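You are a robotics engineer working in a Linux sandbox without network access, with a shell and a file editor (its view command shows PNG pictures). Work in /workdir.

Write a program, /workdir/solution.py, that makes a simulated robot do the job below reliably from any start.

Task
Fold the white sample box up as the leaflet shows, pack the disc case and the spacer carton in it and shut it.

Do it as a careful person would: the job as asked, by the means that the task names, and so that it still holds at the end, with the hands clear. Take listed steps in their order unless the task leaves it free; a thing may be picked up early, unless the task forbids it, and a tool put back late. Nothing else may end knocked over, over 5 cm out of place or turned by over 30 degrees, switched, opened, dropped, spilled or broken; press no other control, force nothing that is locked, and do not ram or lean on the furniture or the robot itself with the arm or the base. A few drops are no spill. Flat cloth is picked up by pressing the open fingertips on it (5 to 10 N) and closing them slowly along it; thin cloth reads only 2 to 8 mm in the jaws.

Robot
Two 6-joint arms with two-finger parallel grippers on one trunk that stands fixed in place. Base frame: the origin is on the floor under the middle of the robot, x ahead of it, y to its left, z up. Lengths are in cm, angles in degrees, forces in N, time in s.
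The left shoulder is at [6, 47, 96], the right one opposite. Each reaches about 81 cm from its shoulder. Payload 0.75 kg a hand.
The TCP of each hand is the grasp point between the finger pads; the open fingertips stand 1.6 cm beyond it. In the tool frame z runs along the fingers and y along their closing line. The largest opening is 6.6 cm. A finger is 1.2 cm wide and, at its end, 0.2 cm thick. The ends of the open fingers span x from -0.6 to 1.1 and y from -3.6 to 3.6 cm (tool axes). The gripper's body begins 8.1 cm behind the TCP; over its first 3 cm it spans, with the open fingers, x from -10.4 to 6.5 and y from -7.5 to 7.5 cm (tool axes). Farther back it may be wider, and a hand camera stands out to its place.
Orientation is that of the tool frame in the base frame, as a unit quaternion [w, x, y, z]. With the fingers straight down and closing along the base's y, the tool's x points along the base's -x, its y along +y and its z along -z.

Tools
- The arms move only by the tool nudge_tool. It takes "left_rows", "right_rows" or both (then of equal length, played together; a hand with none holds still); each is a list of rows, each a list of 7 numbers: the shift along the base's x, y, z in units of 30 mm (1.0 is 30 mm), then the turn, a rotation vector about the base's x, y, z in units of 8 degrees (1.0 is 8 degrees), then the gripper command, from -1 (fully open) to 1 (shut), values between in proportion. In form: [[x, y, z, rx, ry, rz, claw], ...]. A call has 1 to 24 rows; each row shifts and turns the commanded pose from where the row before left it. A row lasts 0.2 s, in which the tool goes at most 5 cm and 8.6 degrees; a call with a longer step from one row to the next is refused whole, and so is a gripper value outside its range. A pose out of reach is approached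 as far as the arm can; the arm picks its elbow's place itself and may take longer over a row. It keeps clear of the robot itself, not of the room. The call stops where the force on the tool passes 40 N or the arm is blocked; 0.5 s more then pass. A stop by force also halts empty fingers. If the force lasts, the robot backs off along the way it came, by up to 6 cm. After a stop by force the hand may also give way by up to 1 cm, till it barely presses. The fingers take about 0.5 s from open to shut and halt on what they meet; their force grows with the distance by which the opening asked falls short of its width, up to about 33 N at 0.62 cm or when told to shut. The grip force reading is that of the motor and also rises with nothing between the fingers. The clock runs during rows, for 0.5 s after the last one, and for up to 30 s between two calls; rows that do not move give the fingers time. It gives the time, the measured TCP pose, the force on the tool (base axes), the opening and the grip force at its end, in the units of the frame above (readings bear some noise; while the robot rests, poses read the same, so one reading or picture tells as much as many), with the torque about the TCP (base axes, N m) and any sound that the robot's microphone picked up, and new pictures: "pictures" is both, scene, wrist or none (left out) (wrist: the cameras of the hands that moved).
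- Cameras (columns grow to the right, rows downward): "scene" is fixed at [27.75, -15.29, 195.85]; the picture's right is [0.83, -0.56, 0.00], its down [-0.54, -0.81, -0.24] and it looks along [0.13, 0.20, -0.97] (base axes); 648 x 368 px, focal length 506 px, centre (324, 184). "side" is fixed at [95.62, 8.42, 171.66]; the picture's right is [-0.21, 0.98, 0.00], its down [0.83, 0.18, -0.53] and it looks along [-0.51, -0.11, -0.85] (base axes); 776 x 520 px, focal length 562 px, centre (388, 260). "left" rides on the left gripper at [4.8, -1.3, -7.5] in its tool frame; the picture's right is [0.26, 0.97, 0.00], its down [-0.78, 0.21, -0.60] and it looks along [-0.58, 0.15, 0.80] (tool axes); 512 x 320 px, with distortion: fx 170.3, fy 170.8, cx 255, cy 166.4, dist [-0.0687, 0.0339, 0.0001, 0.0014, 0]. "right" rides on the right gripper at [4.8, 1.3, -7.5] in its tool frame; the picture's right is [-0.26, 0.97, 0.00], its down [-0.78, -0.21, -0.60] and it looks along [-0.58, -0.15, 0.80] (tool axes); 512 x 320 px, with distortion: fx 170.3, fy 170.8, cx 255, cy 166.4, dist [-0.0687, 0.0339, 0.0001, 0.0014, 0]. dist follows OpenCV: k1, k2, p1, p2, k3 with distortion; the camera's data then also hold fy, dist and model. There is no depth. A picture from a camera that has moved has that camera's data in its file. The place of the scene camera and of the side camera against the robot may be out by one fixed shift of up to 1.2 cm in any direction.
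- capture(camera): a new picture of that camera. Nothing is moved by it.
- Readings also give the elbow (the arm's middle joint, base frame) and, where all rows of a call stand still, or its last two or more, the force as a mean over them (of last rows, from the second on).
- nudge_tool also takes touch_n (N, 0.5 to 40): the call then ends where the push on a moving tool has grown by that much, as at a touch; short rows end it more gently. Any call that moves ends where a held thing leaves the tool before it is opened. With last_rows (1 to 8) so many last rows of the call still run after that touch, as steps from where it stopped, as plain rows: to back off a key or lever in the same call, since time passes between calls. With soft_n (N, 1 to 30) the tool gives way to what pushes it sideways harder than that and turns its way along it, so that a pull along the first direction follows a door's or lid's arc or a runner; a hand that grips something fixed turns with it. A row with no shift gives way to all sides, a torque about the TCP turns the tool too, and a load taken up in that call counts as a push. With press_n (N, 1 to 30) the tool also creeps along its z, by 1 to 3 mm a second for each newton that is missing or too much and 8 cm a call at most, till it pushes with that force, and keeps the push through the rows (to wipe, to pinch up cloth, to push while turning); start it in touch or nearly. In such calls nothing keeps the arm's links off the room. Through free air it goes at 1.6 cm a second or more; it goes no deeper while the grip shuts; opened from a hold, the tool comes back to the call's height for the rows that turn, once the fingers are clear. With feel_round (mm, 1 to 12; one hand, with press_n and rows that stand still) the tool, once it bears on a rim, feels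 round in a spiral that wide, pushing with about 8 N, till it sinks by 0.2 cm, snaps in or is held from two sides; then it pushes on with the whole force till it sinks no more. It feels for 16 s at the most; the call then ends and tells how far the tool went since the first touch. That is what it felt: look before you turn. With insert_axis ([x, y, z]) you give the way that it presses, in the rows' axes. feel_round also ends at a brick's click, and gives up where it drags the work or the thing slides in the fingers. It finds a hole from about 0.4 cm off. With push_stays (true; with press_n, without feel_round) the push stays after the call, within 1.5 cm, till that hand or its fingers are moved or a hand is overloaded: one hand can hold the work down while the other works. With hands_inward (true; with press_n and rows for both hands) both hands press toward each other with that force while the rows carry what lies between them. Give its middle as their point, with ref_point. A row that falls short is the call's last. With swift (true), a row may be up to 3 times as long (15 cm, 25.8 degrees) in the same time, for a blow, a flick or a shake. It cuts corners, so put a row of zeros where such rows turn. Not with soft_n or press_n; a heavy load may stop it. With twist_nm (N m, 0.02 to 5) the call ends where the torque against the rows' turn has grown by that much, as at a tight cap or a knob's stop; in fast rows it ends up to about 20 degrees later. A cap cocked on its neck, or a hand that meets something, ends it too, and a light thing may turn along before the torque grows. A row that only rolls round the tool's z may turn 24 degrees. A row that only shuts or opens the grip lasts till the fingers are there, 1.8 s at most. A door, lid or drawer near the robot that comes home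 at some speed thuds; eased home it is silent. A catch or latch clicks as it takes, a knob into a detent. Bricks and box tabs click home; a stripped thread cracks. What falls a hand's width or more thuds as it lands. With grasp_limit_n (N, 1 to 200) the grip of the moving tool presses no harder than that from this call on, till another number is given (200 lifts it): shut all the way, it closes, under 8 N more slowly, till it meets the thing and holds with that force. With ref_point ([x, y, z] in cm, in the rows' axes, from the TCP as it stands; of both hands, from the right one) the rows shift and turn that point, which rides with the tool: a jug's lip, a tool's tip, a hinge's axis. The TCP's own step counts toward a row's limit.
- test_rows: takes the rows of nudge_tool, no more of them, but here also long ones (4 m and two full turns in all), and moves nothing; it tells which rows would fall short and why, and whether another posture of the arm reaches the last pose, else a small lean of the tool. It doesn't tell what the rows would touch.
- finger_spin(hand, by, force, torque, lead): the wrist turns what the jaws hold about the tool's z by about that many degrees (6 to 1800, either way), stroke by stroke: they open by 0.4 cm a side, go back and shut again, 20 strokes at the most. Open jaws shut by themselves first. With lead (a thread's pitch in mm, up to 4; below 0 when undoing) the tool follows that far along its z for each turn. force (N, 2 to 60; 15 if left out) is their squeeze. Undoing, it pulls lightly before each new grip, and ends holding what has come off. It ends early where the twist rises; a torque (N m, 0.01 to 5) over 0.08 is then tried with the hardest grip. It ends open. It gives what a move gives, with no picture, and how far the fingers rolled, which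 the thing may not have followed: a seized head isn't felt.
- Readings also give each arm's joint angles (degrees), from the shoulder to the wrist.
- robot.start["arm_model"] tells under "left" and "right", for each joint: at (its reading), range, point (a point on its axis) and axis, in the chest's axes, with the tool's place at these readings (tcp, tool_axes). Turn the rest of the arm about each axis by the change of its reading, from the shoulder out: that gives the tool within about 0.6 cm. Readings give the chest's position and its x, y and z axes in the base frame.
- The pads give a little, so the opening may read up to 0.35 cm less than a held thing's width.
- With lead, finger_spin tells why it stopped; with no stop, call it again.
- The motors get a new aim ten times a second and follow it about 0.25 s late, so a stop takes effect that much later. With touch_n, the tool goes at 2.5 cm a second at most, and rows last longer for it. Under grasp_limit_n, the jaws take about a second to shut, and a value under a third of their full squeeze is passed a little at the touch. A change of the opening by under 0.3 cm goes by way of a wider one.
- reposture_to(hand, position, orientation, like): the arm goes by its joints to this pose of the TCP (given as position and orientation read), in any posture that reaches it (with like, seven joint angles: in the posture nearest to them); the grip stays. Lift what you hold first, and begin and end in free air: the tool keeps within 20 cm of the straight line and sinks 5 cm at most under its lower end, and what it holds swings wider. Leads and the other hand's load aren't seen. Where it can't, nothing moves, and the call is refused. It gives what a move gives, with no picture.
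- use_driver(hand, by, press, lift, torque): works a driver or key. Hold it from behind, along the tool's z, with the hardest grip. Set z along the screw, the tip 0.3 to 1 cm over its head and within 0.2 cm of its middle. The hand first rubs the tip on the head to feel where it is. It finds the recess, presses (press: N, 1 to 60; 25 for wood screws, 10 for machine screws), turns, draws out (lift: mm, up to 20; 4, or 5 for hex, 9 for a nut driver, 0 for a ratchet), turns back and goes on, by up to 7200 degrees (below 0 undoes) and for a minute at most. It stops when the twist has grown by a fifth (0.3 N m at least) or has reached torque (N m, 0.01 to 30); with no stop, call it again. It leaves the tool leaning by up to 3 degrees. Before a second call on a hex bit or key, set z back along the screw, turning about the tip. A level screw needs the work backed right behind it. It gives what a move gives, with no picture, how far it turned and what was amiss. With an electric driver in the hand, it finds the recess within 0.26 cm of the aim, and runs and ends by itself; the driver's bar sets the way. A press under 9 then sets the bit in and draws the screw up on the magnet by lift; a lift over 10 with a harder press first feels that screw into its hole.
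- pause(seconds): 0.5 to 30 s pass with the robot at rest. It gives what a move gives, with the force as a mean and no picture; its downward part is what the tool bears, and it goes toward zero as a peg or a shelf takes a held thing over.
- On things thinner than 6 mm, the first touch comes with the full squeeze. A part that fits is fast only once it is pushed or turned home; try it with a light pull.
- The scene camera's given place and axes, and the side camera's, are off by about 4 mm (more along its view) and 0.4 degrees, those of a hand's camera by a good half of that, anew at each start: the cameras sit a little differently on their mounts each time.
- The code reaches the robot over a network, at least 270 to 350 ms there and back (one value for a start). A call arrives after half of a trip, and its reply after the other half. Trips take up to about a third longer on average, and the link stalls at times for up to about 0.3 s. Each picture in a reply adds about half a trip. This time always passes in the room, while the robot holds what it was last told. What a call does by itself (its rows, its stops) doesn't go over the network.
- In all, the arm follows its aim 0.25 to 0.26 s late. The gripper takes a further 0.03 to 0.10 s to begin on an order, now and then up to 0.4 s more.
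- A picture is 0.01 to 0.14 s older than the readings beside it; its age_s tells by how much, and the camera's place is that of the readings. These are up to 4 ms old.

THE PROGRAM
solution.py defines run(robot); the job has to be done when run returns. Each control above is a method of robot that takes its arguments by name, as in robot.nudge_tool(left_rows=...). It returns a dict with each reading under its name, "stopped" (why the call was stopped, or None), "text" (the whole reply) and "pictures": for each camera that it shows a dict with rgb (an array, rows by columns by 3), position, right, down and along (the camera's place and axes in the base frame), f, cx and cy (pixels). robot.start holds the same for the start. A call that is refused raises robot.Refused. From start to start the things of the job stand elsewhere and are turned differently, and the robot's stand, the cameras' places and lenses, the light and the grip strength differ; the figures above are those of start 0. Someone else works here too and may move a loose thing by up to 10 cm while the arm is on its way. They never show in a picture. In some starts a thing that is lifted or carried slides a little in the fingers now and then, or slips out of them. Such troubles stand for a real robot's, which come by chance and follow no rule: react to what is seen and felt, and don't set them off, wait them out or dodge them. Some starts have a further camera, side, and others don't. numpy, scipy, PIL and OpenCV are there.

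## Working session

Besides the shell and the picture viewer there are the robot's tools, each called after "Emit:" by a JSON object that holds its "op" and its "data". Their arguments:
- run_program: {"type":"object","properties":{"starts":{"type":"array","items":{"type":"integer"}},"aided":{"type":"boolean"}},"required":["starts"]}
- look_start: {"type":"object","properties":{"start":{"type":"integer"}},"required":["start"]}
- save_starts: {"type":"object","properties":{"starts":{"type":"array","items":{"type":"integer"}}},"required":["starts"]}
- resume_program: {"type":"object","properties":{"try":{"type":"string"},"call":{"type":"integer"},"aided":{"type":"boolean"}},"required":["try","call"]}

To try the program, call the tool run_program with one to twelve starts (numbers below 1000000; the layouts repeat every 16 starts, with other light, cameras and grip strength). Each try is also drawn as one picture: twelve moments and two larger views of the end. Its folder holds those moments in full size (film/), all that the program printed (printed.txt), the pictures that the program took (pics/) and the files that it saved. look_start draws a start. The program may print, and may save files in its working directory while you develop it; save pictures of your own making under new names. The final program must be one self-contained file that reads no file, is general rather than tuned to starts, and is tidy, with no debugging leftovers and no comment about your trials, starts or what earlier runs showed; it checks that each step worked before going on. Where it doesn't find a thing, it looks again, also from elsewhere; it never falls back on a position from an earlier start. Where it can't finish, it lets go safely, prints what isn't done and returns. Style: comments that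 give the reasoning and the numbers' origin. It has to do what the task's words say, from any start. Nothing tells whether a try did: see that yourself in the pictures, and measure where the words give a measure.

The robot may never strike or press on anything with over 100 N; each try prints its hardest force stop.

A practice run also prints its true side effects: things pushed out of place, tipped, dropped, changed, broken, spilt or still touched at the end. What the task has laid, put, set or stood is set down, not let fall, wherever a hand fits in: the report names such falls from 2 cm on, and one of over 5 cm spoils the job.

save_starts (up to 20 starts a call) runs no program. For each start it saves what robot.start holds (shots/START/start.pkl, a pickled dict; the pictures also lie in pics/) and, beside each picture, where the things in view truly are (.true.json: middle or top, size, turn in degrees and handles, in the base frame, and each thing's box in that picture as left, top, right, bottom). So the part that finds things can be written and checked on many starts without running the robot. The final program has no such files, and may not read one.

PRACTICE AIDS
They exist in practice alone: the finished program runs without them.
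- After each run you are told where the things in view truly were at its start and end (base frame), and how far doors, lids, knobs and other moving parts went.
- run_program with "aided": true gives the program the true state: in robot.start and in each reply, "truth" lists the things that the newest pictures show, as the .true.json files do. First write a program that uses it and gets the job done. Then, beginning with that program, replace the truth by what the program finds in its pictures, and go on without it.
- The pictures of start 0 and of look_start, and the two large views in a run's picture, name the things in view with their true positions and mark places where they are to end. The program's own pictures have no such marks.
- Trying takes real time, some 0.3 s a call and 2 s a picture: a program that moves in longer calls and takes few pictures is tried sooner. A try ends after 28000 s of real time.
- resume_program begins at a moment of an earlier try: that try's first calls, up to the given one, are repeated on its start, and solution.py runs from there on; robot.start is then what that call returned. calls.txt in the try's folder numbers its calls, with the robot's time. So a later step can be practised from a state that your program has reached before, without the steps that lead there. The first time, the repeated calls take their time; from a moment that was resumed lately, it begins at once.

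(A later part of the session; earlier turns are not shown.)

View /workdir/dev/a.png

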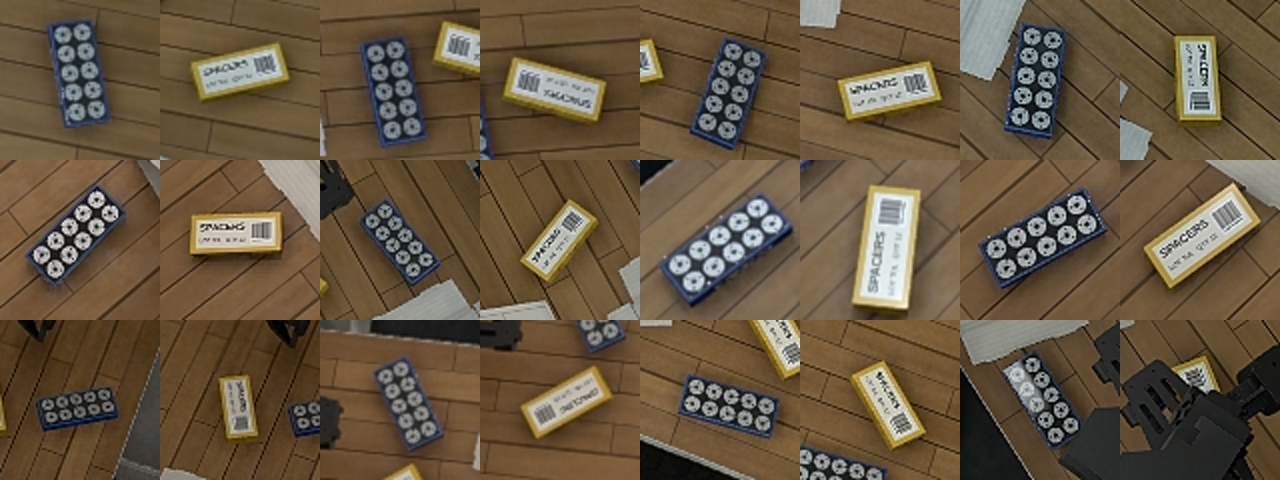

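```bash
cd /workdir; wc -l src/*.py dev/*.py; cat src/a_base.py src/b_arm.py src/c_box.py
```

```text
    61 src/a_base.py
   146 src/b_arm.py
   125 src/c_box.py
   323 src/d_vision.py
    99 src/e_rig.py
   171 src/f_plan.py
   186 src/g_ways.py
   362 src/h_fold.py
    57 dev/ba.py
    42 dev/common.py
    77 dev/devlib.py
     7 dev/e.py
    37 dev/fake.py
    23 dev/fit.py
    22 dev/fit2.py
    13 dev/fit3.py
    11 dev/fit4.py
    21 dev/geom.py
    18 dev/head.py
    22 dev/kin.py
    74 dev/lib0.py
    12 dev/mont.py
    28 dev/probe.py
    61 dev/ratchet.py
    12 dev/rect.py
    17 dev/rect2.py
    34 dev/rock.py
    20 dev/t1.py
    50 dev/t2.py
     6 dev/t3.py
    15 dev/t4.py
    19 dev/t5.py
    63 dev/t6.py
     9 dev/t7.py
    15 dev/t8.py
    15 dev/tips.py
    68 dev/vis0.py
  2341 total
"""Folds the white sample box, packs the disc case and the spacer carton, and shuts the lid.

Units are cm, N and degrees, except for joint angles and filter states (radians).
"""
import re

import cv2
import numpy as np
from scipy.ndimage import gaussian_filter1d, map_coordinates
from scipy.spatial.distance import cdist
from scipy.spatial.transform import Rotation

EX, EY, EZ = np.eye(3)
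HANDS = ("left", "right")


class Failed(Exception):
    """A step that could not be done; its text is printed at the end."""


class Stopped(Failed):
    """The robot ended a move by itself."""


def vec(*values):
    return np.array(values, float)


def unit(v):
    v = np.asarray(v, float)
    return v / np.linalg.norm(v)


def turn(rotvec):
    """Rotation matrix of a rotation vector in radians."""
    return cv2.Rodrigues(np.asarray(rotvec, float))[0]


def rot(axis, degrees):
    return turn(unit(axis) * np.radians(degrees))


def rotvec(matrix):
    return Rotation.from_matrix(matrix).as_rotvec()


def cross(a, b):
    """Like np.cross for arrays of 3-vectors, but several times faster on small ones."""
    return a[..., [1, 2, 0]] * b[..., [2, 0, 1]] - a[..., [2, 0, 1]] * b[..., [1, 2, 0]]


def frame(z, y):
    """Tool axes with the fingers along z and their closing line as near to y as may be."""
    z = unit(z)
    y = unit(np.asarray(y, float) - z * np.dot(y, z))
    return np.array([cross(y, z), y, z]).T


def wrap(degrees):
    return (degrees + 180) % 360 - 180


# ---------------------------------------------------------------- the arms

JOINTS = [0, 1, 3, 4, 5, 6]     # the third of the seven readings belongs to no joint
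TIP = vec(0.37, 0, 1.6)         # midway between the fingertips, from the TCP; x as the pictures show it
OPEN = 6.6
# Joint stiffness in N cm per radian, measured as motor torque over (aim - reading).
STIFFNESS = vec(8600, 26500, 22700, 2000, 10000, 1000)


class Arm:
    """Kinematics of one arm, and the aim that its motors were last given.

    A pose is that of the point midway between the fingertips. With all readings at zero the arm
    points straight up, and its joints turn about z, y, y, z, y, z.
    """

    def __init__(self, name, start):
        model = start["arm_model"][name]
        home, axes, points = (np.array(model[k], float)[JOINTS] for k in ("at", "axis", "point"))
        self.name = name
        self.sense = np.sign(axes[0, 2])            # the left arm is the mirror image of the right
        self.shoulder = points[1] + start["chest position"]
        self.upper = (points[2] - points[1]) @ rot(EZ, self.sense * home[0]) @ rot(EY, home[1]) * [1, 0, 1]
        self.forearm = np.linalg.norm(points[4] - points[2])
        self.hand = TIP + EZ * np.linalg.norm(model["tcp"] - points[4])
        self.limits = np.radians(model["range"])[JOINTS]
        self.error = np.zeros(6)     # true joint angles minus read ones, as the cameras tell
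        self.trim = np.zeros((2, 6))  # what the feed-forward has missed, going down and going up
        self.heading = np.zeros(6)   # per joint, -1..1: the side on which friction is being met
        self.came = np.zeros(6)      # the heading with which the last move ended
        self.opening = OPEN          # as asked
        self.load = np.zeros(3)      # force that the hand is asked to exert
        self.read(start)
        self.sure = False            # whether the motors are known to have that aim
        self.stay()

    def stay(self):
        """Makes the arm's present readings its goal."""
        self.goal, self.load, self.heading = self.q.copy(), np.zeros(3), np.zeros(6)
        self.aim = self.aim_for(self.goal, self.load)

    def links(self, q):
        """Pose, and the direction of and a point on each joint's axis."""
        up = self.sense * EZ
        R, p = np.eye(3), self.shoulder
        axes, points = np.empty((6, 3)), np.empty((6, 3))
        for i, (axis, link) in enumerate(((up, 0), (EY, self.upper), (EY, EZ * self.forearm), (up, 0), (EY, 0),
                                          (up, self.hand))):
            axes[i], points[i] = R @ axis, p
            R = R @ turn(axis * q[i])
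            p = p + R @ (link * np.ones(3))
        return p, R, axes, points

    def fk(self, q):
        p, R, axes, points = self.links(q)
        return p, R, np.vstack([cross(axes, p - points).T, axes.T])

    def ik(self, p, R):
        """Joint angles for one pose or an array of them, elbow up and wrist pitched forward.

        Also the elbow's place, and by how much the arm could reach farther (below 0: too far).
        """
        x, y, z = np.moveaxis(p - R @ self.hand - self.shoulder, -1, 0)
        out, upper, slant = np.hypot(x, y), np.linalg.norm(self.upper), np.arctan2(self.upper[0], self.upper[2])
        cosine = np.clip((out ** 2 + z ** 2 - upper ** 2 - self.forearm ** 2) / (2 * upper * self.forearm), -1, 1)
        waist, bend = np.arctan2(y, x), np.arccos(cosine)
        lift = np.arctan2(out, z) - np.arctan2(self.forearm * np.sin(bend), upper + self.forearm * cosine)

        def heading(pitch):
            return np.stack([np.cos(waist) * np.sin(pitch), np.sin(waist) * np.sin(pitch), np.cos(pitch)], -1)

        ahead, under = heading(lift + bend), heading(lift + bend + np.pi / 2)
        M = np.stack([under, cross(ahead, under), ahead], -2) @ R
        roll, spin = np.arctan2(M[..., 1, 2], M[..., 0, 2]), np.arctan2(M[..., 2, 1], -M[..., 2, 0])
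        q = np.stack([waist * self.sense, lift - slant, bend + slant, roll * self.sense,
                      np.arccos(np.clip(M[..., 2, 2], -1, 1)), spin * self.sense], -1)
        return q, self.shoulder + upper * heading(lift), upper + self.forearm - np.hypot(out, z)

    def read(self, reply):
        """The joint readings are rounded to 0.1 degree (1 mm); the pose readings are finer."""
        w, x, y, z = reply[self.name + "_orientation"]
        R = Rotation.from_quat([x, y, z, w]).as_matrix()
        p = np.array(reply[self.name + "_position"]) + R @ TIP
        q = np.radians(reply[self.name + "_joint angles"])[JOINTS]
        p1, R1, J = self.fk(q)
        weight = vec(1, 1, 1, 10, 10, 10)
        J = J * weight[:, None]
        self.q = q + np.linalg.solve(J.T @ J + np.eye(6), J.T @ (np.r_[p - p1, rotvec(R @ R1.T)] * weight))
        self.gap = reply[self.name + "_opening"]
        self.force = np.array(reply[self.name + "_force"], float)

    def pose(self):
        """Where the fingertips truly are, as far as is known."""
        return self.fk(self.q + self.error)[:2]

    def target(self):
        return self.fk(self.goal + self.error)[:2]

    def slack(self, q):
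        """Sag and friction of each joint, as the angle by which the aim has to lead.

        Fitted to free moves; the shoulder's share grows with the lever of the hand's weight.
        """
        p, R, axes, points = self.links(q)
        lever = cross(axes[1], p - 13.6 * R[:, 2] - points[1])[2] / 50
        sag = vec(0, 0.47 + 1.73 * lever, -0.35, 0, 0, 0)
        friction = vec(0.12, 0.17 + 0.76 * abs(lever), 0.5, 0.25, 0.3, 0.25)
        return np.radians(sag), np.radians(friction)

    @staticmethod
    def sides(heading):
        return np.array([1 - heading, 1 + heading]) / 2

    def aim_for(self, q, load):
        sag, friction = self.slack(q)
        push = self.fk(q)[2][:3].T @ load / STIFFNESS
        return self.fk(q + sag + friction * self.heading + push + (self.trim * self.sides(self.heading)).sum(0))[:2]

    def learn(self):
        """After a move in free air: adjusts the feed-forward by what the arm has missed."""
        miss = self.goal - self.q
        self.trim = np.clip(self.trim + 0.7 * miss * self.sides(self.came) * np.abs(self.came), -0.02, 0.02)

    def lead_to(self, q, opening, load):
        """The aim (place, axes, opening) that brings the arm to rest at the readings q."""
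        self.heading = np.clip(self.heading + (q - self.goal) / np.radians(0.08), -1, 1)
        self.goal, self.opening, self.load = q, opening, load
        return (*self.aim_for(q, load), opening)

    def lead_to_rest(self):
        """A joint whose aim stays at the edge of its friction creeps on by 1 mm a second. So
        the aim waits one row for the arm to arrive and then returns to the middle."""
        wait = self.lead_to(self.goal, self.opening, self.load)
        self.came, self.heading = self.heading, np.zeros(6)
        return [wait, self.lead_to(self.goal, self.opening, self.load)]


def rows_between(before, aim):
    """The rows (mostly one) that lead from one aim to the next."""
    (p0, R0), (p1, R1, opening) = before[:2], aim
    shift = (p1 - R1 @ TIP) - (p0 - R0 @ TIP)
    spin = np.degrees(rotvec(R1 @ R0.T))
    n = int(max(np.linalg.norm(shift) / 4.9, np.linalg.norm(spin) / 8.5)) + 1
    claw = float(np.clip(1 - 2 * opening / OPEN, -1, 1))
    return [[*map(float, shift / 3 / n), *map(float, spin / 8 / n), claw]] * n

# ---------------------------------------------------------------- the box

CARD = 0.3      # thickness of the board; every hinge lies in its middle
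TABLE = 74.0


def make_panels():
    """The blank lying flat: name -> (parent, point on the hinge, outward direction, outline).

    The box frame has its origin on the table under the floor's middle, y toward the lid and x
    toward the right side. The sizes were measured in close pictures of the blank.
    """
    def both(half):
        return half + [(-x, y) for x, y in half[::-1]]

    panels = {
        "floor": (None, (0, 0), (0, 0), both([(9.15, -9.15), (9.15, 9.15)])),
        "front": ("floor", (0, -9.15), (0, -1), both([(9.25, -14.24), (9.25, -9.15)])),
        "top": ("front", (0, -14.24), (0, -1), both([(8.89, -14.93), (8.89, -14.24)])),
        "inner": ("top", (0, -14.93), (0, -1), both([(3.2, -19.87), (3.2, -20.16), (6.85, -20.16), (6.85, -19.87),
                                                     (8.61, -19.87), (8.89, -14.93)])),
        "back": ("floor", (0, 9.15), (0, 1), both([(9.2, 9.15), (9.2, 14.27)])),
        "lid": ("back", (0, 14.27), (0, 1), both([(8.68, 14.27), (8.68, 31.52)])),
        "tuck": ("lid", (0, 31.52), (0, 1), both([(8.24, 31.52), (7.05, 35.83)])),
    }
    for name, s in (("right", 1), ("left", -1)):
        def mirrored(outline, t=1):
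            return [(s * x, t * y) for x, y in outline][::s * t]

        panels[name + " side"] = ("floor", (s * 9.15, 0), (s, 0),
                                  mirrored([(9.15, -8.8), (14.26, -8.8), (14.26, 8.8), (9.15, 8.8)]))
        for end, t, tip in (("front", -1, 14.83), ("back", 1, 14.67)):
            panels[f"{name} {end} ear"] = (name + " side", (s * 11.7, t * 8.8), (0, t), mirrored(
                [(9.5, 8.8), (14.07, 8.8), (14.07, tip - 2), (13.07, tip), (9.5, tip)], t))
        panels[name + " wing"] = ("lid", (s * 8.68, 23), (s, 0), mirrored(
            [(8.68, 14.8), (9.94, 15.22), (11.12, 16.33), (12.07, 17.75), (13.0, 19.59), (13.0, 29.21), (8.68, 30.93)]))
    return {name: (parent, vec(*hinge, CARD / 2), vec(*out, 0), np.array(outline, float))
            for name, (parent, hinge, out, outline) in panels.items()}


PANELS = make_panels()
NAMES = list(PANELS)
HINGES = NAMES[1:]


def fold(angles):
    """For each panel, the rotation and shift from flat coordinates to the box frame."""
    placed = {"floor": (np.eye(3), np.zeros(3))}
    for name in HINGES:
        parent, hinge, out, _ = PANELS[name]
        R0, t0 = placed[parent]
        R = R0 @ rot(cross(out, EZ), angles.get(name, 0))
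        placed[name] = R, R0 @ hinge + t0 - R @ hinge
    return placed


def chain(name):
    """The hinges between a panel and the floor."""
    return [] if name == "floor" else [name] + chain(PANELS[name][0])


def make_marks(spacing=0.45):
    """Points along what a picture shows of the box: the cut edges, and dark lines on the inner
    face. Each has its panel, its place on the flat blank, its normal, and for a line the hinge
    that has to lie flat for it to show (floor: none)."""
    lines = []
    for name, (parent, hinge, out, outline) in PANELS.items():
        joints = [PANELS[n] for n in HINGES if n == name or PANELS[n][0] == name]
        for a, b in zip(outline, np.roll(outline, -1, 0)):
            creased = [max(abs((e - at[:2]) @ way[:2]) for e in (a, b)) < 0.02 for _, at, way, _ in joints]
            if not any(creased):
                lines.append((name, a, b, None))
            elif name not in ("top", "inner") and abs((a - hinge[:2]) @ out[:2]) < 0.02 and parent:
                lines.append((name, a + 0.05 * (b - a), b + 0.05 * (a - b), name))
    lines += [("floor", vec(s * 3.4, -8.5), vec(s * 6.7, -8.5), "floor") for s in (1, -1)]     # the slots
    rows = []
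    for name, a, b, crease in lines:
        length = np.linalg.norm(b - a)
        n = int(length / spacing / (2 if crease in HINGES else 1)) * (length > 1.2)
        rows += [(NAMES.index(name), NAMES.index(crease) if crease else -1, *(a + (b - a) * (k + 0.5) / n), CARD / 2,
                  (b - a)[1] / length, (a - b)[0] / length, 0) for k in range(n)]
    rows = np.array(rows)
    return rows[:, 0].astype(int), rows[:, 1].astype(int), rows[:, 2:5], rows[:, 5:8]


MARK_PANEL, MARK_CREASE, MARK_POINT, MARK_NORMAL = make_marks()


def marks(placed):
    """Where the marks are when the panels are so placed, and the axes of each mark's panel."""
    R, t = (np.array([placed[name][i] for name in NAMES])[MARK_PANEL] for i in (0, 1))
    return np.einsum("nij,nj->ni", R, MARK_POINT) + t, R


def standing(angles):
    """Points on the edges that stand clear of the table, in the box frame."""
    points = marks(fold(angles))[0]
    return points[points[:, 2] > 1]


def inside(outline, xy):
    """Which of the points lie in the polygon."""
    a, b = outline, np.roll(outline, -1, 0)
    x, y = xy[:, :1], xy[:, 1:2]
    spans = (a[:, 1] > y) != (b[:, 1] > y)
    at = a[:, 0] + (y - a[:, 1]) * (b[:, 0] - a[:, 0]) / (b[:, 1] - a[:, 1] + 1e-12)
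    return (spans & (x < at)).sum(1) % 2 == 1


def first_hit(placed, eye, points):
    """For rays from eye through points: the nearest panel met (-1: none) and how far along."""
    hit, reach = np.full(len(points), -1), np.full(len(points), np.inf)
    for index, name in enumerate(NAMES):
        R, t = placed[name]
        e, d = (eye - t) @ R, (points - eye) @ R
        outline = PANELS[name][3]
        for face in (0, CARD):
            s = (face - e[2]) / (d[:, 2] + 1e-12)
            xy = e[:2] + s[:, None] * d[:, :2]
            near = np.flatnonzero((s > 0) & (s < reach) & (xy > outline.min(0)).all(1) & (xy < outline.max(0)).all(1))
            near = near[inside(outline, xy[near])]
            hit[near], reach[near] = index, s[near]
    return hit, reach
```

```bash
cd /workdir; cat src/d_vision.py src/e_rig.py
```

```text
# ---------------------------------------------------------------- seeing

class View:
    """One picture with its camera's data; R and p are the camera's axes and place."""

    def __init__(self, name, picture):
        self.name = name
        self.rgb = np.asarray(picture["rgb"], np.float32)
        self.given = np.array([picture[k] for k in ("right", "down", "along")], float).T, vec(*picture["position"])
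        self.R, self.p = self.given
        self.focal = vec(picture["f"], picture.get("fy", picture["f"]))
        self.centre = vec(picture["cx"], picture["cy"])
        self.dist = picture.get("dist", np.zeros(5))
        # Blue sets white board off best against brown wood. The robot is nearly black.
        blue = cv2.GaussianBlur(self.rgb[..., 2], (0, 0), 0.7)
        self.white = np.percentile(blue, 95)
        self.blue = blue
        smooth = cv2.GaussianBlur(self.rgb, (0, 0), 1)
        dark = smooth.max(2) + 1.5 * (smooth[..., 0] - smooth[..., 2]).clip(0) < 0.36 * self.white
        self.dark = cv2.dilate(dark.astype(np.uint8), np.ones((5, 5)))

    def pixels(self, points):
        local = (points - self.p) @ self.R
        x, y = (np.clip(local[..., i] / np.maximum(local[..., 2], 0.1), -3, 3) for i in (0, 1))
        k1, k2, p1, p2, k3 = self.dist
        r2 = x * x + y * y
        s = 1 + r2 * (k1 + r2 * (k2 + r2 * k3))
        bent = x * s + 2 * p1 * x * y + p2 * (r2 + 2 * x * x), y * s + p1 * (r2 + 2 * y * y) + 2 * p2 * x * y
        return np.stack(bent, -1) * self.focal + self.centre

    def shows(self, uv, margin=3):
        return (uv > margin).all(-1) & (uv < vec(*self.rgb.shape[1::-1]) - 1 - margin).all(-1)

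    def sample(self, image, uv, order=1):
        return map_coordinates(image, [uv[..., 1], uv[..., 0]], order=order, mode="nearest")


def make_finger_outline():
    """Points on the open fingers' outline near their tips, as the hand's camera sees it: place
    (from the point between the tips), direction of the edge, and a point inside that finger."""
    rows = []
    for s in (1, -1):
        for start, way in (((0.48, 3.54, 0), (0.44, 0.78, -2)), ((0.48, 3.3, 0), (-0.8, 0, 0)),
                           ((-0.48, 3.3, 0), (-0.87, 0.22, -2.5))):
            start, way = vec(*start) * [1, s, 1], vec(*way) * [1, s, 1]
            rows += [(start + k * way, unit(way), vec(0, 3.7 * s, -1)) for k in np.linspace(0.2, 1, 7)]
    return np.array(rows).transpose(1, 0, 2)


FINGER_OUTLINE = make_finger_outline()


class Tracker:
    """A Kalman filter over the box, its hinges, the arms' joint errors and the cameras' mounts.

    It is fed with the distances between the edges of the modelled box and those in a picture.
    """

    STEP = 0.5      # px between the samples across an edge

    def __init__(self, arms):
        self.arms = arms
        degree = np.radians(1)
        self.play = vec(0.15, 0.15, 0.2, 0.5, 0.5, 0.6) * degree
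        spreads = {"box": vec(1, 1, 0.3, 3 * degree), "hinges": np.full(len(HINGES), 0.2 * degree)}
        for hand in HANDS:
            spreads[hand + " zero"] = vec(1.5, 1, 1.5, 3.5, 3, 3) * degree
            spreads[hand + " play"] = self.play
            spreads[hand] = np.r_[[0.25] * 3, [0.2 * degree] * 3]
        for camera in ("scene", "side"):
            spreads[camera] = np.r_[[0.7] * 3, [0.3 * degree] * 3]
        ends = np.cumsum([len(s) for s in spreads.values()])
        self.at = {name: slice(end - len(s), end) for (name, s), end in zip(spreads.items(), ends)}
        self.P = np.diag(np.concatenate(list(spreads.values())) ** 2)
        self.x = np.zeros(len(self.P))
        self.x[2] = TABLE
        self.seen_at = {hand: arms[hand].q.copy() for hand in HANDS}
        self.rng = np.random.default_rng(0)

    # -- what is believed

    def box(self):
        """Axes and origin of the box frame."""
        return turn(EZ * self.x[3]), self.x[:3].copy()

    def angles(self):
        return dict(zip(HINGES, np.degrees(self.x[self.at["hinges"]])))

    def index(self, hinge):
        return self.at["hinges"].start + HINGES.index(hinge)

    def placed(self, angles=None):
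        """For each panel, the rotation and shift from flat coordinates to the base frame."""
        B, c = self.box()
        return {name: (B @ R, B @ t + c) for name, (R, t) in fold({**self.angles(), **(angles or {})}).items()}

    def expect(self, hinge, angle, spread):
        i = self.index(hinge)
        self.P[i, :] = self.P[:, i] = 0
        self.x[i], self.P[i, i] = np.radians(angle), np.radians(spread) ** 2

    def put(self, B, c):
        self.x[:2], self.x[3] = c[:2], np.arctan2(B[1, 0], B[0, 0])

    def disturb(self, shift, spin):
        """The box may have slid by about this much."""
        self.P[[0, 1, 3], [0, 1, 3]] += vec(shift, shift, np.radians(spin)) ** 2

    def age(self, hand, least=0.0):
        """The play in the joints is taken up anew as an arm moves or is loaded."""
        q, part = self.arms[hand].q, self.at[hand + " play"]
        keep = np.exp(-np.degrees(np.linalg.norm(q - self.seen_at[hand])) / 60 - least)
        self.seen_at[hand] = q.copy()
        self.x[part] *= keep
        self.P[part, :] *= keep
        self.P[:, part] *= keep
        self.P[part, part] += np.diag(self.play ** 2 * (1 - keep ** 2))
        self.publish()

    def publish(self):
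        for hand in HANDS:
            self.arms[hand].error = self.x[self.at[hand + " zero"]] + self.x[self.at[hand + " play"]]

    # -- measuring

    def aim(self, view):
        """Puts the view's camera where it is believed to be.

        Returns the twists (turn, shift at the origin) by which each state moves the camera.
        """
        twists = np.zeros((len(self.x), 6))
        R, p = view.given
        if view.name in HANDS:
            arm = self.arms[view.name]
            p0, R0 = arm.links(arm.q)[:2]
            p1, R1, axes, points = arm.links(arm.q + arm.error)
            R, p = R1 @ R0.T @ R, p1 + R1 @ R0.T @ (p - p0)
            for part in (" zero", " play"):
                twists[self.at[view.name + part]] = np.hstack([axes, cross(points, axes)])
        mount = self.x[self.at[view.name]]
        view.R, view.p = R @ turn(mount[3:]), p + R @ mount[:3]
        twists[self.at[view.name]] = np.block([[np.zeros((3, 3)), R.T], [R.T, cross(view.p, R.T)]])
        return twists

    def outline(self, view, placed):
        """The visible marks: place, pixel, normal in the picture, panel, px per cm across them,
        and their kind (0: white against brown, 1: against another panel, 2: a dark line)."""
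        X, R = marks(placed)
        out, up = np.einsum("nij,nj->ni", R, MARK_NORMAL), R[:, :, 2]
        # The cut faces are brown, so the white ends at the rim of the face turned to the camera.
        facing = ((view.p - X) * up).sum(1)
        rim = up * (CARD / 2 * np.sign(facing))[:, None]
        X = X + rim
        uv = view.pixels(X)
        tangent = view.pixels(X + 0.05 * cross(up, out)) - uv
        normal = tangent[:, ::-1] * [1, -1] / (np.linalg.norm(tangent, axis=1)[:, None] + 1e-9)
        scale = ((view.pixels(X + 0.05 * out) - uv) * normal).sum(1) / 0.05
        normal, scale = normal * np.sign(scale)[:, None], np.abs(scale)
        line, distance = MARK_CREASE >= 0, np.linalg.norm(X - view.p, axis=1)
        flat = np.r_[True, np.abs(self.x[self.at["hinges"]]) < 0.1][MARK_CREASE]
        keep = np.flatnonzero(view.shows(uv) & ((X - view.p) @ view.R[:, 2] > 2) & (scale > 0.7)
                              & (np.abs(facing) > 0.1 * distance) & (~line | flat & (facing > 0) & (scale > 3.5)))
        margin = out[keep] * np.minimum(2.5 / scale[keep], 1.5)[:, None]
        within, beside = ((first_hit(placed, view.p, X[keep] + s * margin)[1] - 1) * distance[keep] for s in (-0.6, 1))
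        free = (within > -0.3) & (beside > np.where(line[keep], -0.3, 0.6))
        cut = ((view.pixels(X - 2 * rim) - uv) * normal).sum(1)[keep]       # px of cut face in sight
        keep, kind = keep[free], np.where(line[keep], 2, np.isfinite(beside) & (cut < 0.9))[free]
        return X[keep], uv[keep], normal[keep], MARK_PANEL[keep], scale[keep], kind

    def gradients(self, view, twists, placed, X, uv, normal, panel):
        """How far each state moves each point across its edge, in px."""
        g = np.stack([((view.pixels(X + 0.01 * e) - uv) * normal).sum(1) / 0.01 for e in np.eye(3)], 1)
        lever = np.hstack([cross(X, g), g])
        J = -lever @ twists.T
        J[:, :3] += g
        J[:, 3] += lever @ np.r_[EZ, cross(self.x[:3], EZ)]
        for name in HINGES:
            _, hinge, out, _ = PANELS[name]
            R, t = placed[name]
            axis = R @ cross(out, EZ)
            moved = np.isin(panel, [i for i, other in enumerate(NAMES) if name in chain(other)])
            J[:, self.index(name)] = moved * (lever @ np.r_[axis, cross(R @ hinge + t, axis)])
        return J

    def profiles(self, view, uv, normal, scale, kind, radius):
        """How clearly (1: well) each mark shows at each offset across it, out to radius px."""
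        offsets = np.arange(-radius - 6, radius + 6.1, self.STEP)
        grid = uv[:, None] + normal[:, None] * offsets[:, None]
        along = normal[:, None, ::-1] * [1, -1]
        shade = sum(view.sample(view.blue, grid + k * along) for k in (-1.5, 0, 1.5)) / 3
        level = cv2.dilate(shade, np.ones((1, 13))) + 0.1 * view.white
        slope = -np.gradient(shade, self.STEP, axis=1) / level
        # Against wood the board is brighter by half or more; against board only shading differs.
        strength = np.where(kind[:, None] == 0, np.maximum(slope, 0) / 0.09, np.abs(slope) / 0.04)
        for i in np.flatnonzero(kind == 2):     # a crease is 0.5 cm wide and about a tenth darker
            width = np.clip(0.17 * scale[i], 1, 3) / self.STEP
            strength[i] = np.maximum(gaussian_filter1d(shade[i], width, order=2), 0) * width ** 2 / level[i] / 0.02
        dark = (view.sample(view.dark, grid, 0) > 0) & (kind[:, None] < 2)
        strength[dark | ~view.shows(grid, 1)] = 0
        return offsets[12:-12], strength[:, 12:-12]

    def search(self, J, offsets, strength, root, prior):
        """The shift of the state, within its uncertainty, that lays most points on edges."""
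        U, size, Vt = np.linalg.svd(J @ root, full_matrices=False)
        n = max(1, min(8, int((size > 0.5 * len(J) ** 0.5).sum())))
        moves, best = U[:, :n] * size[:n], np.zeros(n)
        rows = np.arange(len(J))
        for scale in (1.3, 0.6, 0.3, 0.15):
            blur = max(1.0, 0.22 * scale * size[0] / len(J) ** 0.5) / self.STEP
            field = cv2.dilate(np.minimum(strength, 1), np.ones((1, int(blur) | 1)))
            field = cv2.GaussianBlur(field, (2 * int(2 * blur) + 1, 1), blur)
            tries = best + scale * self.rng.standard_normal((1200, n))
            tries[0] = best
            at = np.rint((tries @ moves.T - offsets[0]) / self.STEP).astype(int).clip(0, len(offsets) - 1)
            score = field[rows, at].sum(1) - 0.3 * ((tries + Vt[:n] @ prior) ** 2).sum(1)
            best = tries[score.argmax()]
        return Vt[:n].T @ best

    def find_fingers(self, view):
        """Tells where a hand's camera sits, from the outline of the open fingers in its picture."""
        arm, part = self.arms[view.name], self.at[view.name]
        if np.trace(self.P[part, part][:3, :3]) < 0.07 ** 2:
            return
        self.aim(view)
        p, R = arm.pose()
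        X, along, core = (a @ R.T for a in FINGER_OUTLINE)
        X, shift = X + p, np.zeros(3)
        image = cv2.GaussianBlur(view.rgb.max(2), (0, 0), 0.6)
        for radius in (10, 7, 4, 2.5, 2):
            uv = view.pixels(X - view.R @ shift)
            normal = (view.pixels(X - view.R @ shift + 0.05 * along) - uv)[:, ::-1] * [1, -1]
            normal *= (np.sign(((uv - view.pixels(core + p - view.R @ shift)) * normal).sum(1))
                       / np.linalg.norm(normal, axis=1))[:, None]
            offsets = np.arange(-radius, radius + 0.1, 0.25)
            slope = np.gradient(view.sample(image, uv[:, None] + normal[:, None] * offsets[:, None], 3), axis=1)
            miss, found = offsets[slope.argmax(1)], slope.max(1) > 0.02 * view.white
            J = np.stack([((view.pixels(X - view.R @ (shift + 0.01 * e)) - uv) * normal).sum(1) / 0.01 for e in np.eye(3)], 1)
            step = np.zeros(3)
            for _ in range(4):
                weight = found / (1 + ((miss - J @ step) / (radius / 5)) ** 2)
                H = J.T @ (J * weight[:, None]) + 4 * np.eye(3)
                step = np.linalg.solve(H, J.T @ (weight * miss))
            shift += step
        if (found & (np.abs(miss - J @ step) < 0.7)).mean() > 0.8:
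            rows = np.eye(len(self.x))[part][:3]
            gain = self.P @ rows.T @ np.linalg.inv(rows @ self.P @ rows.T + np.linalg.inv(H) + 0.02 ** 2 * np.eye(3))
            self.x += gain @ shift
            self.P -= gain @ rows @ self.P
            self.publish()

    def update(self, view):
        """Fits the model to a picture. Returns the share of the expected edge points that were
        found, and their number; a fit that finds too few changes nothing."""
        if view.name in HANDS:
            self.age(view.name, 0.15)
        start = self.x.copy()
        values, vectors = np.linalg.eigh(self.P)
        root = vectors * np.sqrt(np.maximum(values, 0))
        z = np.zeros(len(start))        # the change of the state, in standard deviations
        for radius in (None, None, 6, 4, 3, 2.5):
            twists, placed = self.aim(view), self.placed()
            X, uv, normal, panel, scale, kind = self.outline(view, placed)
            if len(X) < 15:
                found = np.zeros(0, bool)
                break
            J = self.gradients(view, twists, placed, X, uv, normal, panel)
            A = J @ root
            if radius is None:
                spread = np.linalg.norm(A, axis=1).mean()
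                if spread > 1.2:
                    offsets, strength = self.profiles(view, uv, normal, scale, kind, int(min(70, 4 * spread + 4)))
                    z = z + self.search(J, offsets, strength, root, z)
            else:
                offsets, strength = self.profiles(view, uv, normal, scale, kind, radius)
                rows = np.arange(len(X))
                peak = (strength * np.exp(-0.5 * (offsets / radius) ** 2)).argmax(1).clip(1, len(offsets) - 2)
                for _ in range(2):
                    peak = (peak - 1 + strength[rows[:, None], peak[:, None] + [-1, 0, 1]].argmax(1)).clip(1, len(offsets) - 2)
                a, b, c = (strength[rows, peak + k] for k in (-1, 0, 1))
                found = (b > 0.35) & (b >= a) & (b >= c) & (a > 0) & (c > 0)
                miss = offsets[peak] + self.STEP * 0.5 * (a - c) / np.minimum(a - 2 * b + c, -1e-9) * found
                step = np.zeros(len(z))
                for _ in range(5):
                    # Neighbouring points share their errors, so each counts as 1 px uncertain.
                    weight = found * np.minimum(b, 1) * np.where(kind == 0, 1, 0.4) / (1 + ((miss - A @ step) / (radius / 4)) ** 2)
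                    H = A.T @ (A * weight[:, None]) + np.eye(len(z))
                    step = np.linalg.solve(H, A.T @ (weight * miss) - z)
                z = z + step
                found &= np.abs(miss - A @ step) < 1.2
            self.x = start + root @ z
            self.publish()
        clear = view.sample(view.dark, uv, 0) == 0
        share = found.sum() / max(1, clear.sum())
        self.last = uv, found, z
        if found.sum() < 20 or share < 0.45:
            self.x = start
            self.publish()
            self.aim(view)
            return 0.0, int(found.sum())
        self.P = root @ np.linalg.solve(H, root.T)
        self.aim(view)
        return share, int(found.sum())


    def support(self, view, hinge, angle):
        """How well the edges that a hinge carries show where they would be at this angle."""
        _, uv, normal, panel, scale, kind = self.outline(view, self.placed({hinge: angle}))
        part = np.isin(panel, [i for i, name in enumerate(NAMES) if hinge in chain(name)]) & (view.sample(view.dark, uv, 0) == 0)
        if not part.any():
            return 0.0
        offsets, strength = self.profiles(view, uv[part], normal[part], scale[part], kind[part], 3)
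        return ((np.minimum(strength, 1) * np.exp(-0.5 * (offsets / 2.5) ** 2)).max(1) - 0.4).sum()

    def scan(self, view, hinge, guess, spread):
        """A fit only finds edges near where they are expected. This tries a hinge's other angles."""
        now = self.angles()[hinge]
        angles = np.r_[now, np.arange(max(guess - 5 * spread, -20), min(guess + 5 * spread, 125), 1.5)]
        scores = np.array([self.support(view, hinge, a) for a in angles]) - 0.5 * ((angles - guess) / spread) ** 2
        self.scanned = angles, scores
        if scores.max() > scores[0] + 3 and abs(angles[scores.argmax()] - now) > 3:
            self.expect(hinge, angles[scores.argmax()], 2)
            self.update(view)

# ---------------------------------------------------------------- moving

class Rig:
    """Both arms, the cameras and the tracker."""

    def __init__(self, robot):
        self.robot = robot
        self.arms = {hand: Arm(hand, robot.start) for hand in HANDS}
        self.tracker = Tracker(self.arms)
        self.reply = robot.start

    def take(self, reply):
        self.reply = reply
        for hand, arm in self.arms.items():
            arm.read(reply)
            self.tracker.age(hand)

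    def resend(self, hand):
        """Gives a hand its aim anew. Rows are relative, and a stop puts the aims of both hands
        back to where the hands then are, which is known only to about a centimetre."""
        arm = self.arms[hand]
        p, R = arm.aim[:2]
        x, y, z, w = Rotation.from_matrix(R).as_quat().tolist()
        self.take(self.robot.reposture_to(hand=hand, position=(p - R @ TIP).tolist(), orientation=[w, x, y, z],
                                          like=np.insert(np.degrees(arm.q), 2, 0).tolist()))
        arm.sure = not self.reply["stopped"]

    def aims(self, hand, way, step=2.0):
        """Aims along waypoints (place, axes, opening, load); None keeps a value as it is."""
        arm, aims = self.arms[hand], []
        for point in way:
            now = (*arm.target(), arm.opening, arm.load)
            p, R, opening, load = (b if a is None else a for a, b in zip([*point] + [None] * 4, now))
            spin = rotvec(R @ now[1].T)
            n = int(max(np.linalg.norm(p - now[0]) / step, np.degrees(np.linalg.norm(spin)) / min(7, 3.5 * step))) + 1
            for s in np.arange(1, n + 1) / n:
                q, _, spare = arm.ik(now[0] + s * (p - now[0]), turn(s * spin) @ now[1])
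                q = arm.goal + (q - arm.error - arm.goal + np.pi) % (2 * np.pi) - np.pi
                if spare < 0:
                    raise Failed("a pose is out of the %s arm's reach" % hand)
                aims.append(arm.lead_to(q, now[2] + s * (opening - now[2]), now[3] + s * (load - now[3])))
        return aims + arm.lead_to_rest()

    def play(self, hand, aims, carrying=False, **options):
        """Sends aims as rows. Fingers that fold a flap touch and leave it as if they had lost a
        held thing; that stop is passed over unless the hand is carrying something."""
        arm = self.arms[hand]
        while aims:
            for each in HANDS:
                if not self.arms[each].sure:
                    self.resend(each)
            legs = [rows_between(*pair) for pair in zip([arm.aim] + aims, aims[:24])]
            ends = np.cumsum([len(leg) for leg in legs])
            n = np.searchsorted(ends, 24, "right")
            self.take(self.robot.nudge_tool(**{hand + "_rows": sum(legs[:n], [])}, **options))
            stop = self.reply["stopped"]
            if stop:
                for each in HANDS:
                    self.arms[each].sure = False
                if carrying or "left the tool" not in stop:
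                    arm.stay()
                    raise Stopped(stop)
                row = re.search(r"row (\d+)", stop)
                n = np.clip(np.searchsorted(ends, int(row[1]) if row else 24) + 1, 1, n)
            arm.sure &= "out of reach" not in self.reply["text"]
            arm.aim, aims = aims[n - 1], aims[n:]

    def move(self, hand, *way, step=2.0, **options):
        self.play(hand, self.aims(hand, way, step), **options)

    def withdraw(self, hand, opening=None):
        """Opens a hand a little and lifts it by 7 cm from wherever it has stopped."""
        arm = self.arms[hand]
        p, R = arm.pose()
        arm.opening = arm.gap
        self.move(hand, (p + 0.3 * EZ, R, min(OPEN, arm.gap + 1) if opening is None else opening, 0 * EZ), (), (p + 7 * EZ,))

    def settle(self, hand, p=None, R=None, within=0.13):
        """Brings a hand in free air to rest at its target."""
        arm = self.arms[hand]
        p0, R0 = arm.target()
        p, R = p0 if p is None else p, R0 if R is None else R
        if np.linalg.norm(p - p0) > 0.02 or np.linalg.norm(R - R0) > 0.002:
            self.move(hand, (p, R))
        for _ in range(3):
            if np.linalg.norm(arm.pose()[0] - p) < within:
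                break
            arm.learn()
            arm.goal = arm.q.copy()
            self.move(hand, (p, R))

    def look(self, camera):
        view = View(camera, self.robot.capture(camera=camera)["pictures"][camera])
        if camera in HANDS and self.arms[camera].gap > OPEN - 0.05 and not self.arms[camera].load.any():
            self.tracker.find_fingers(view)
        self.fit = self.tracker.update(view)
        return view
```

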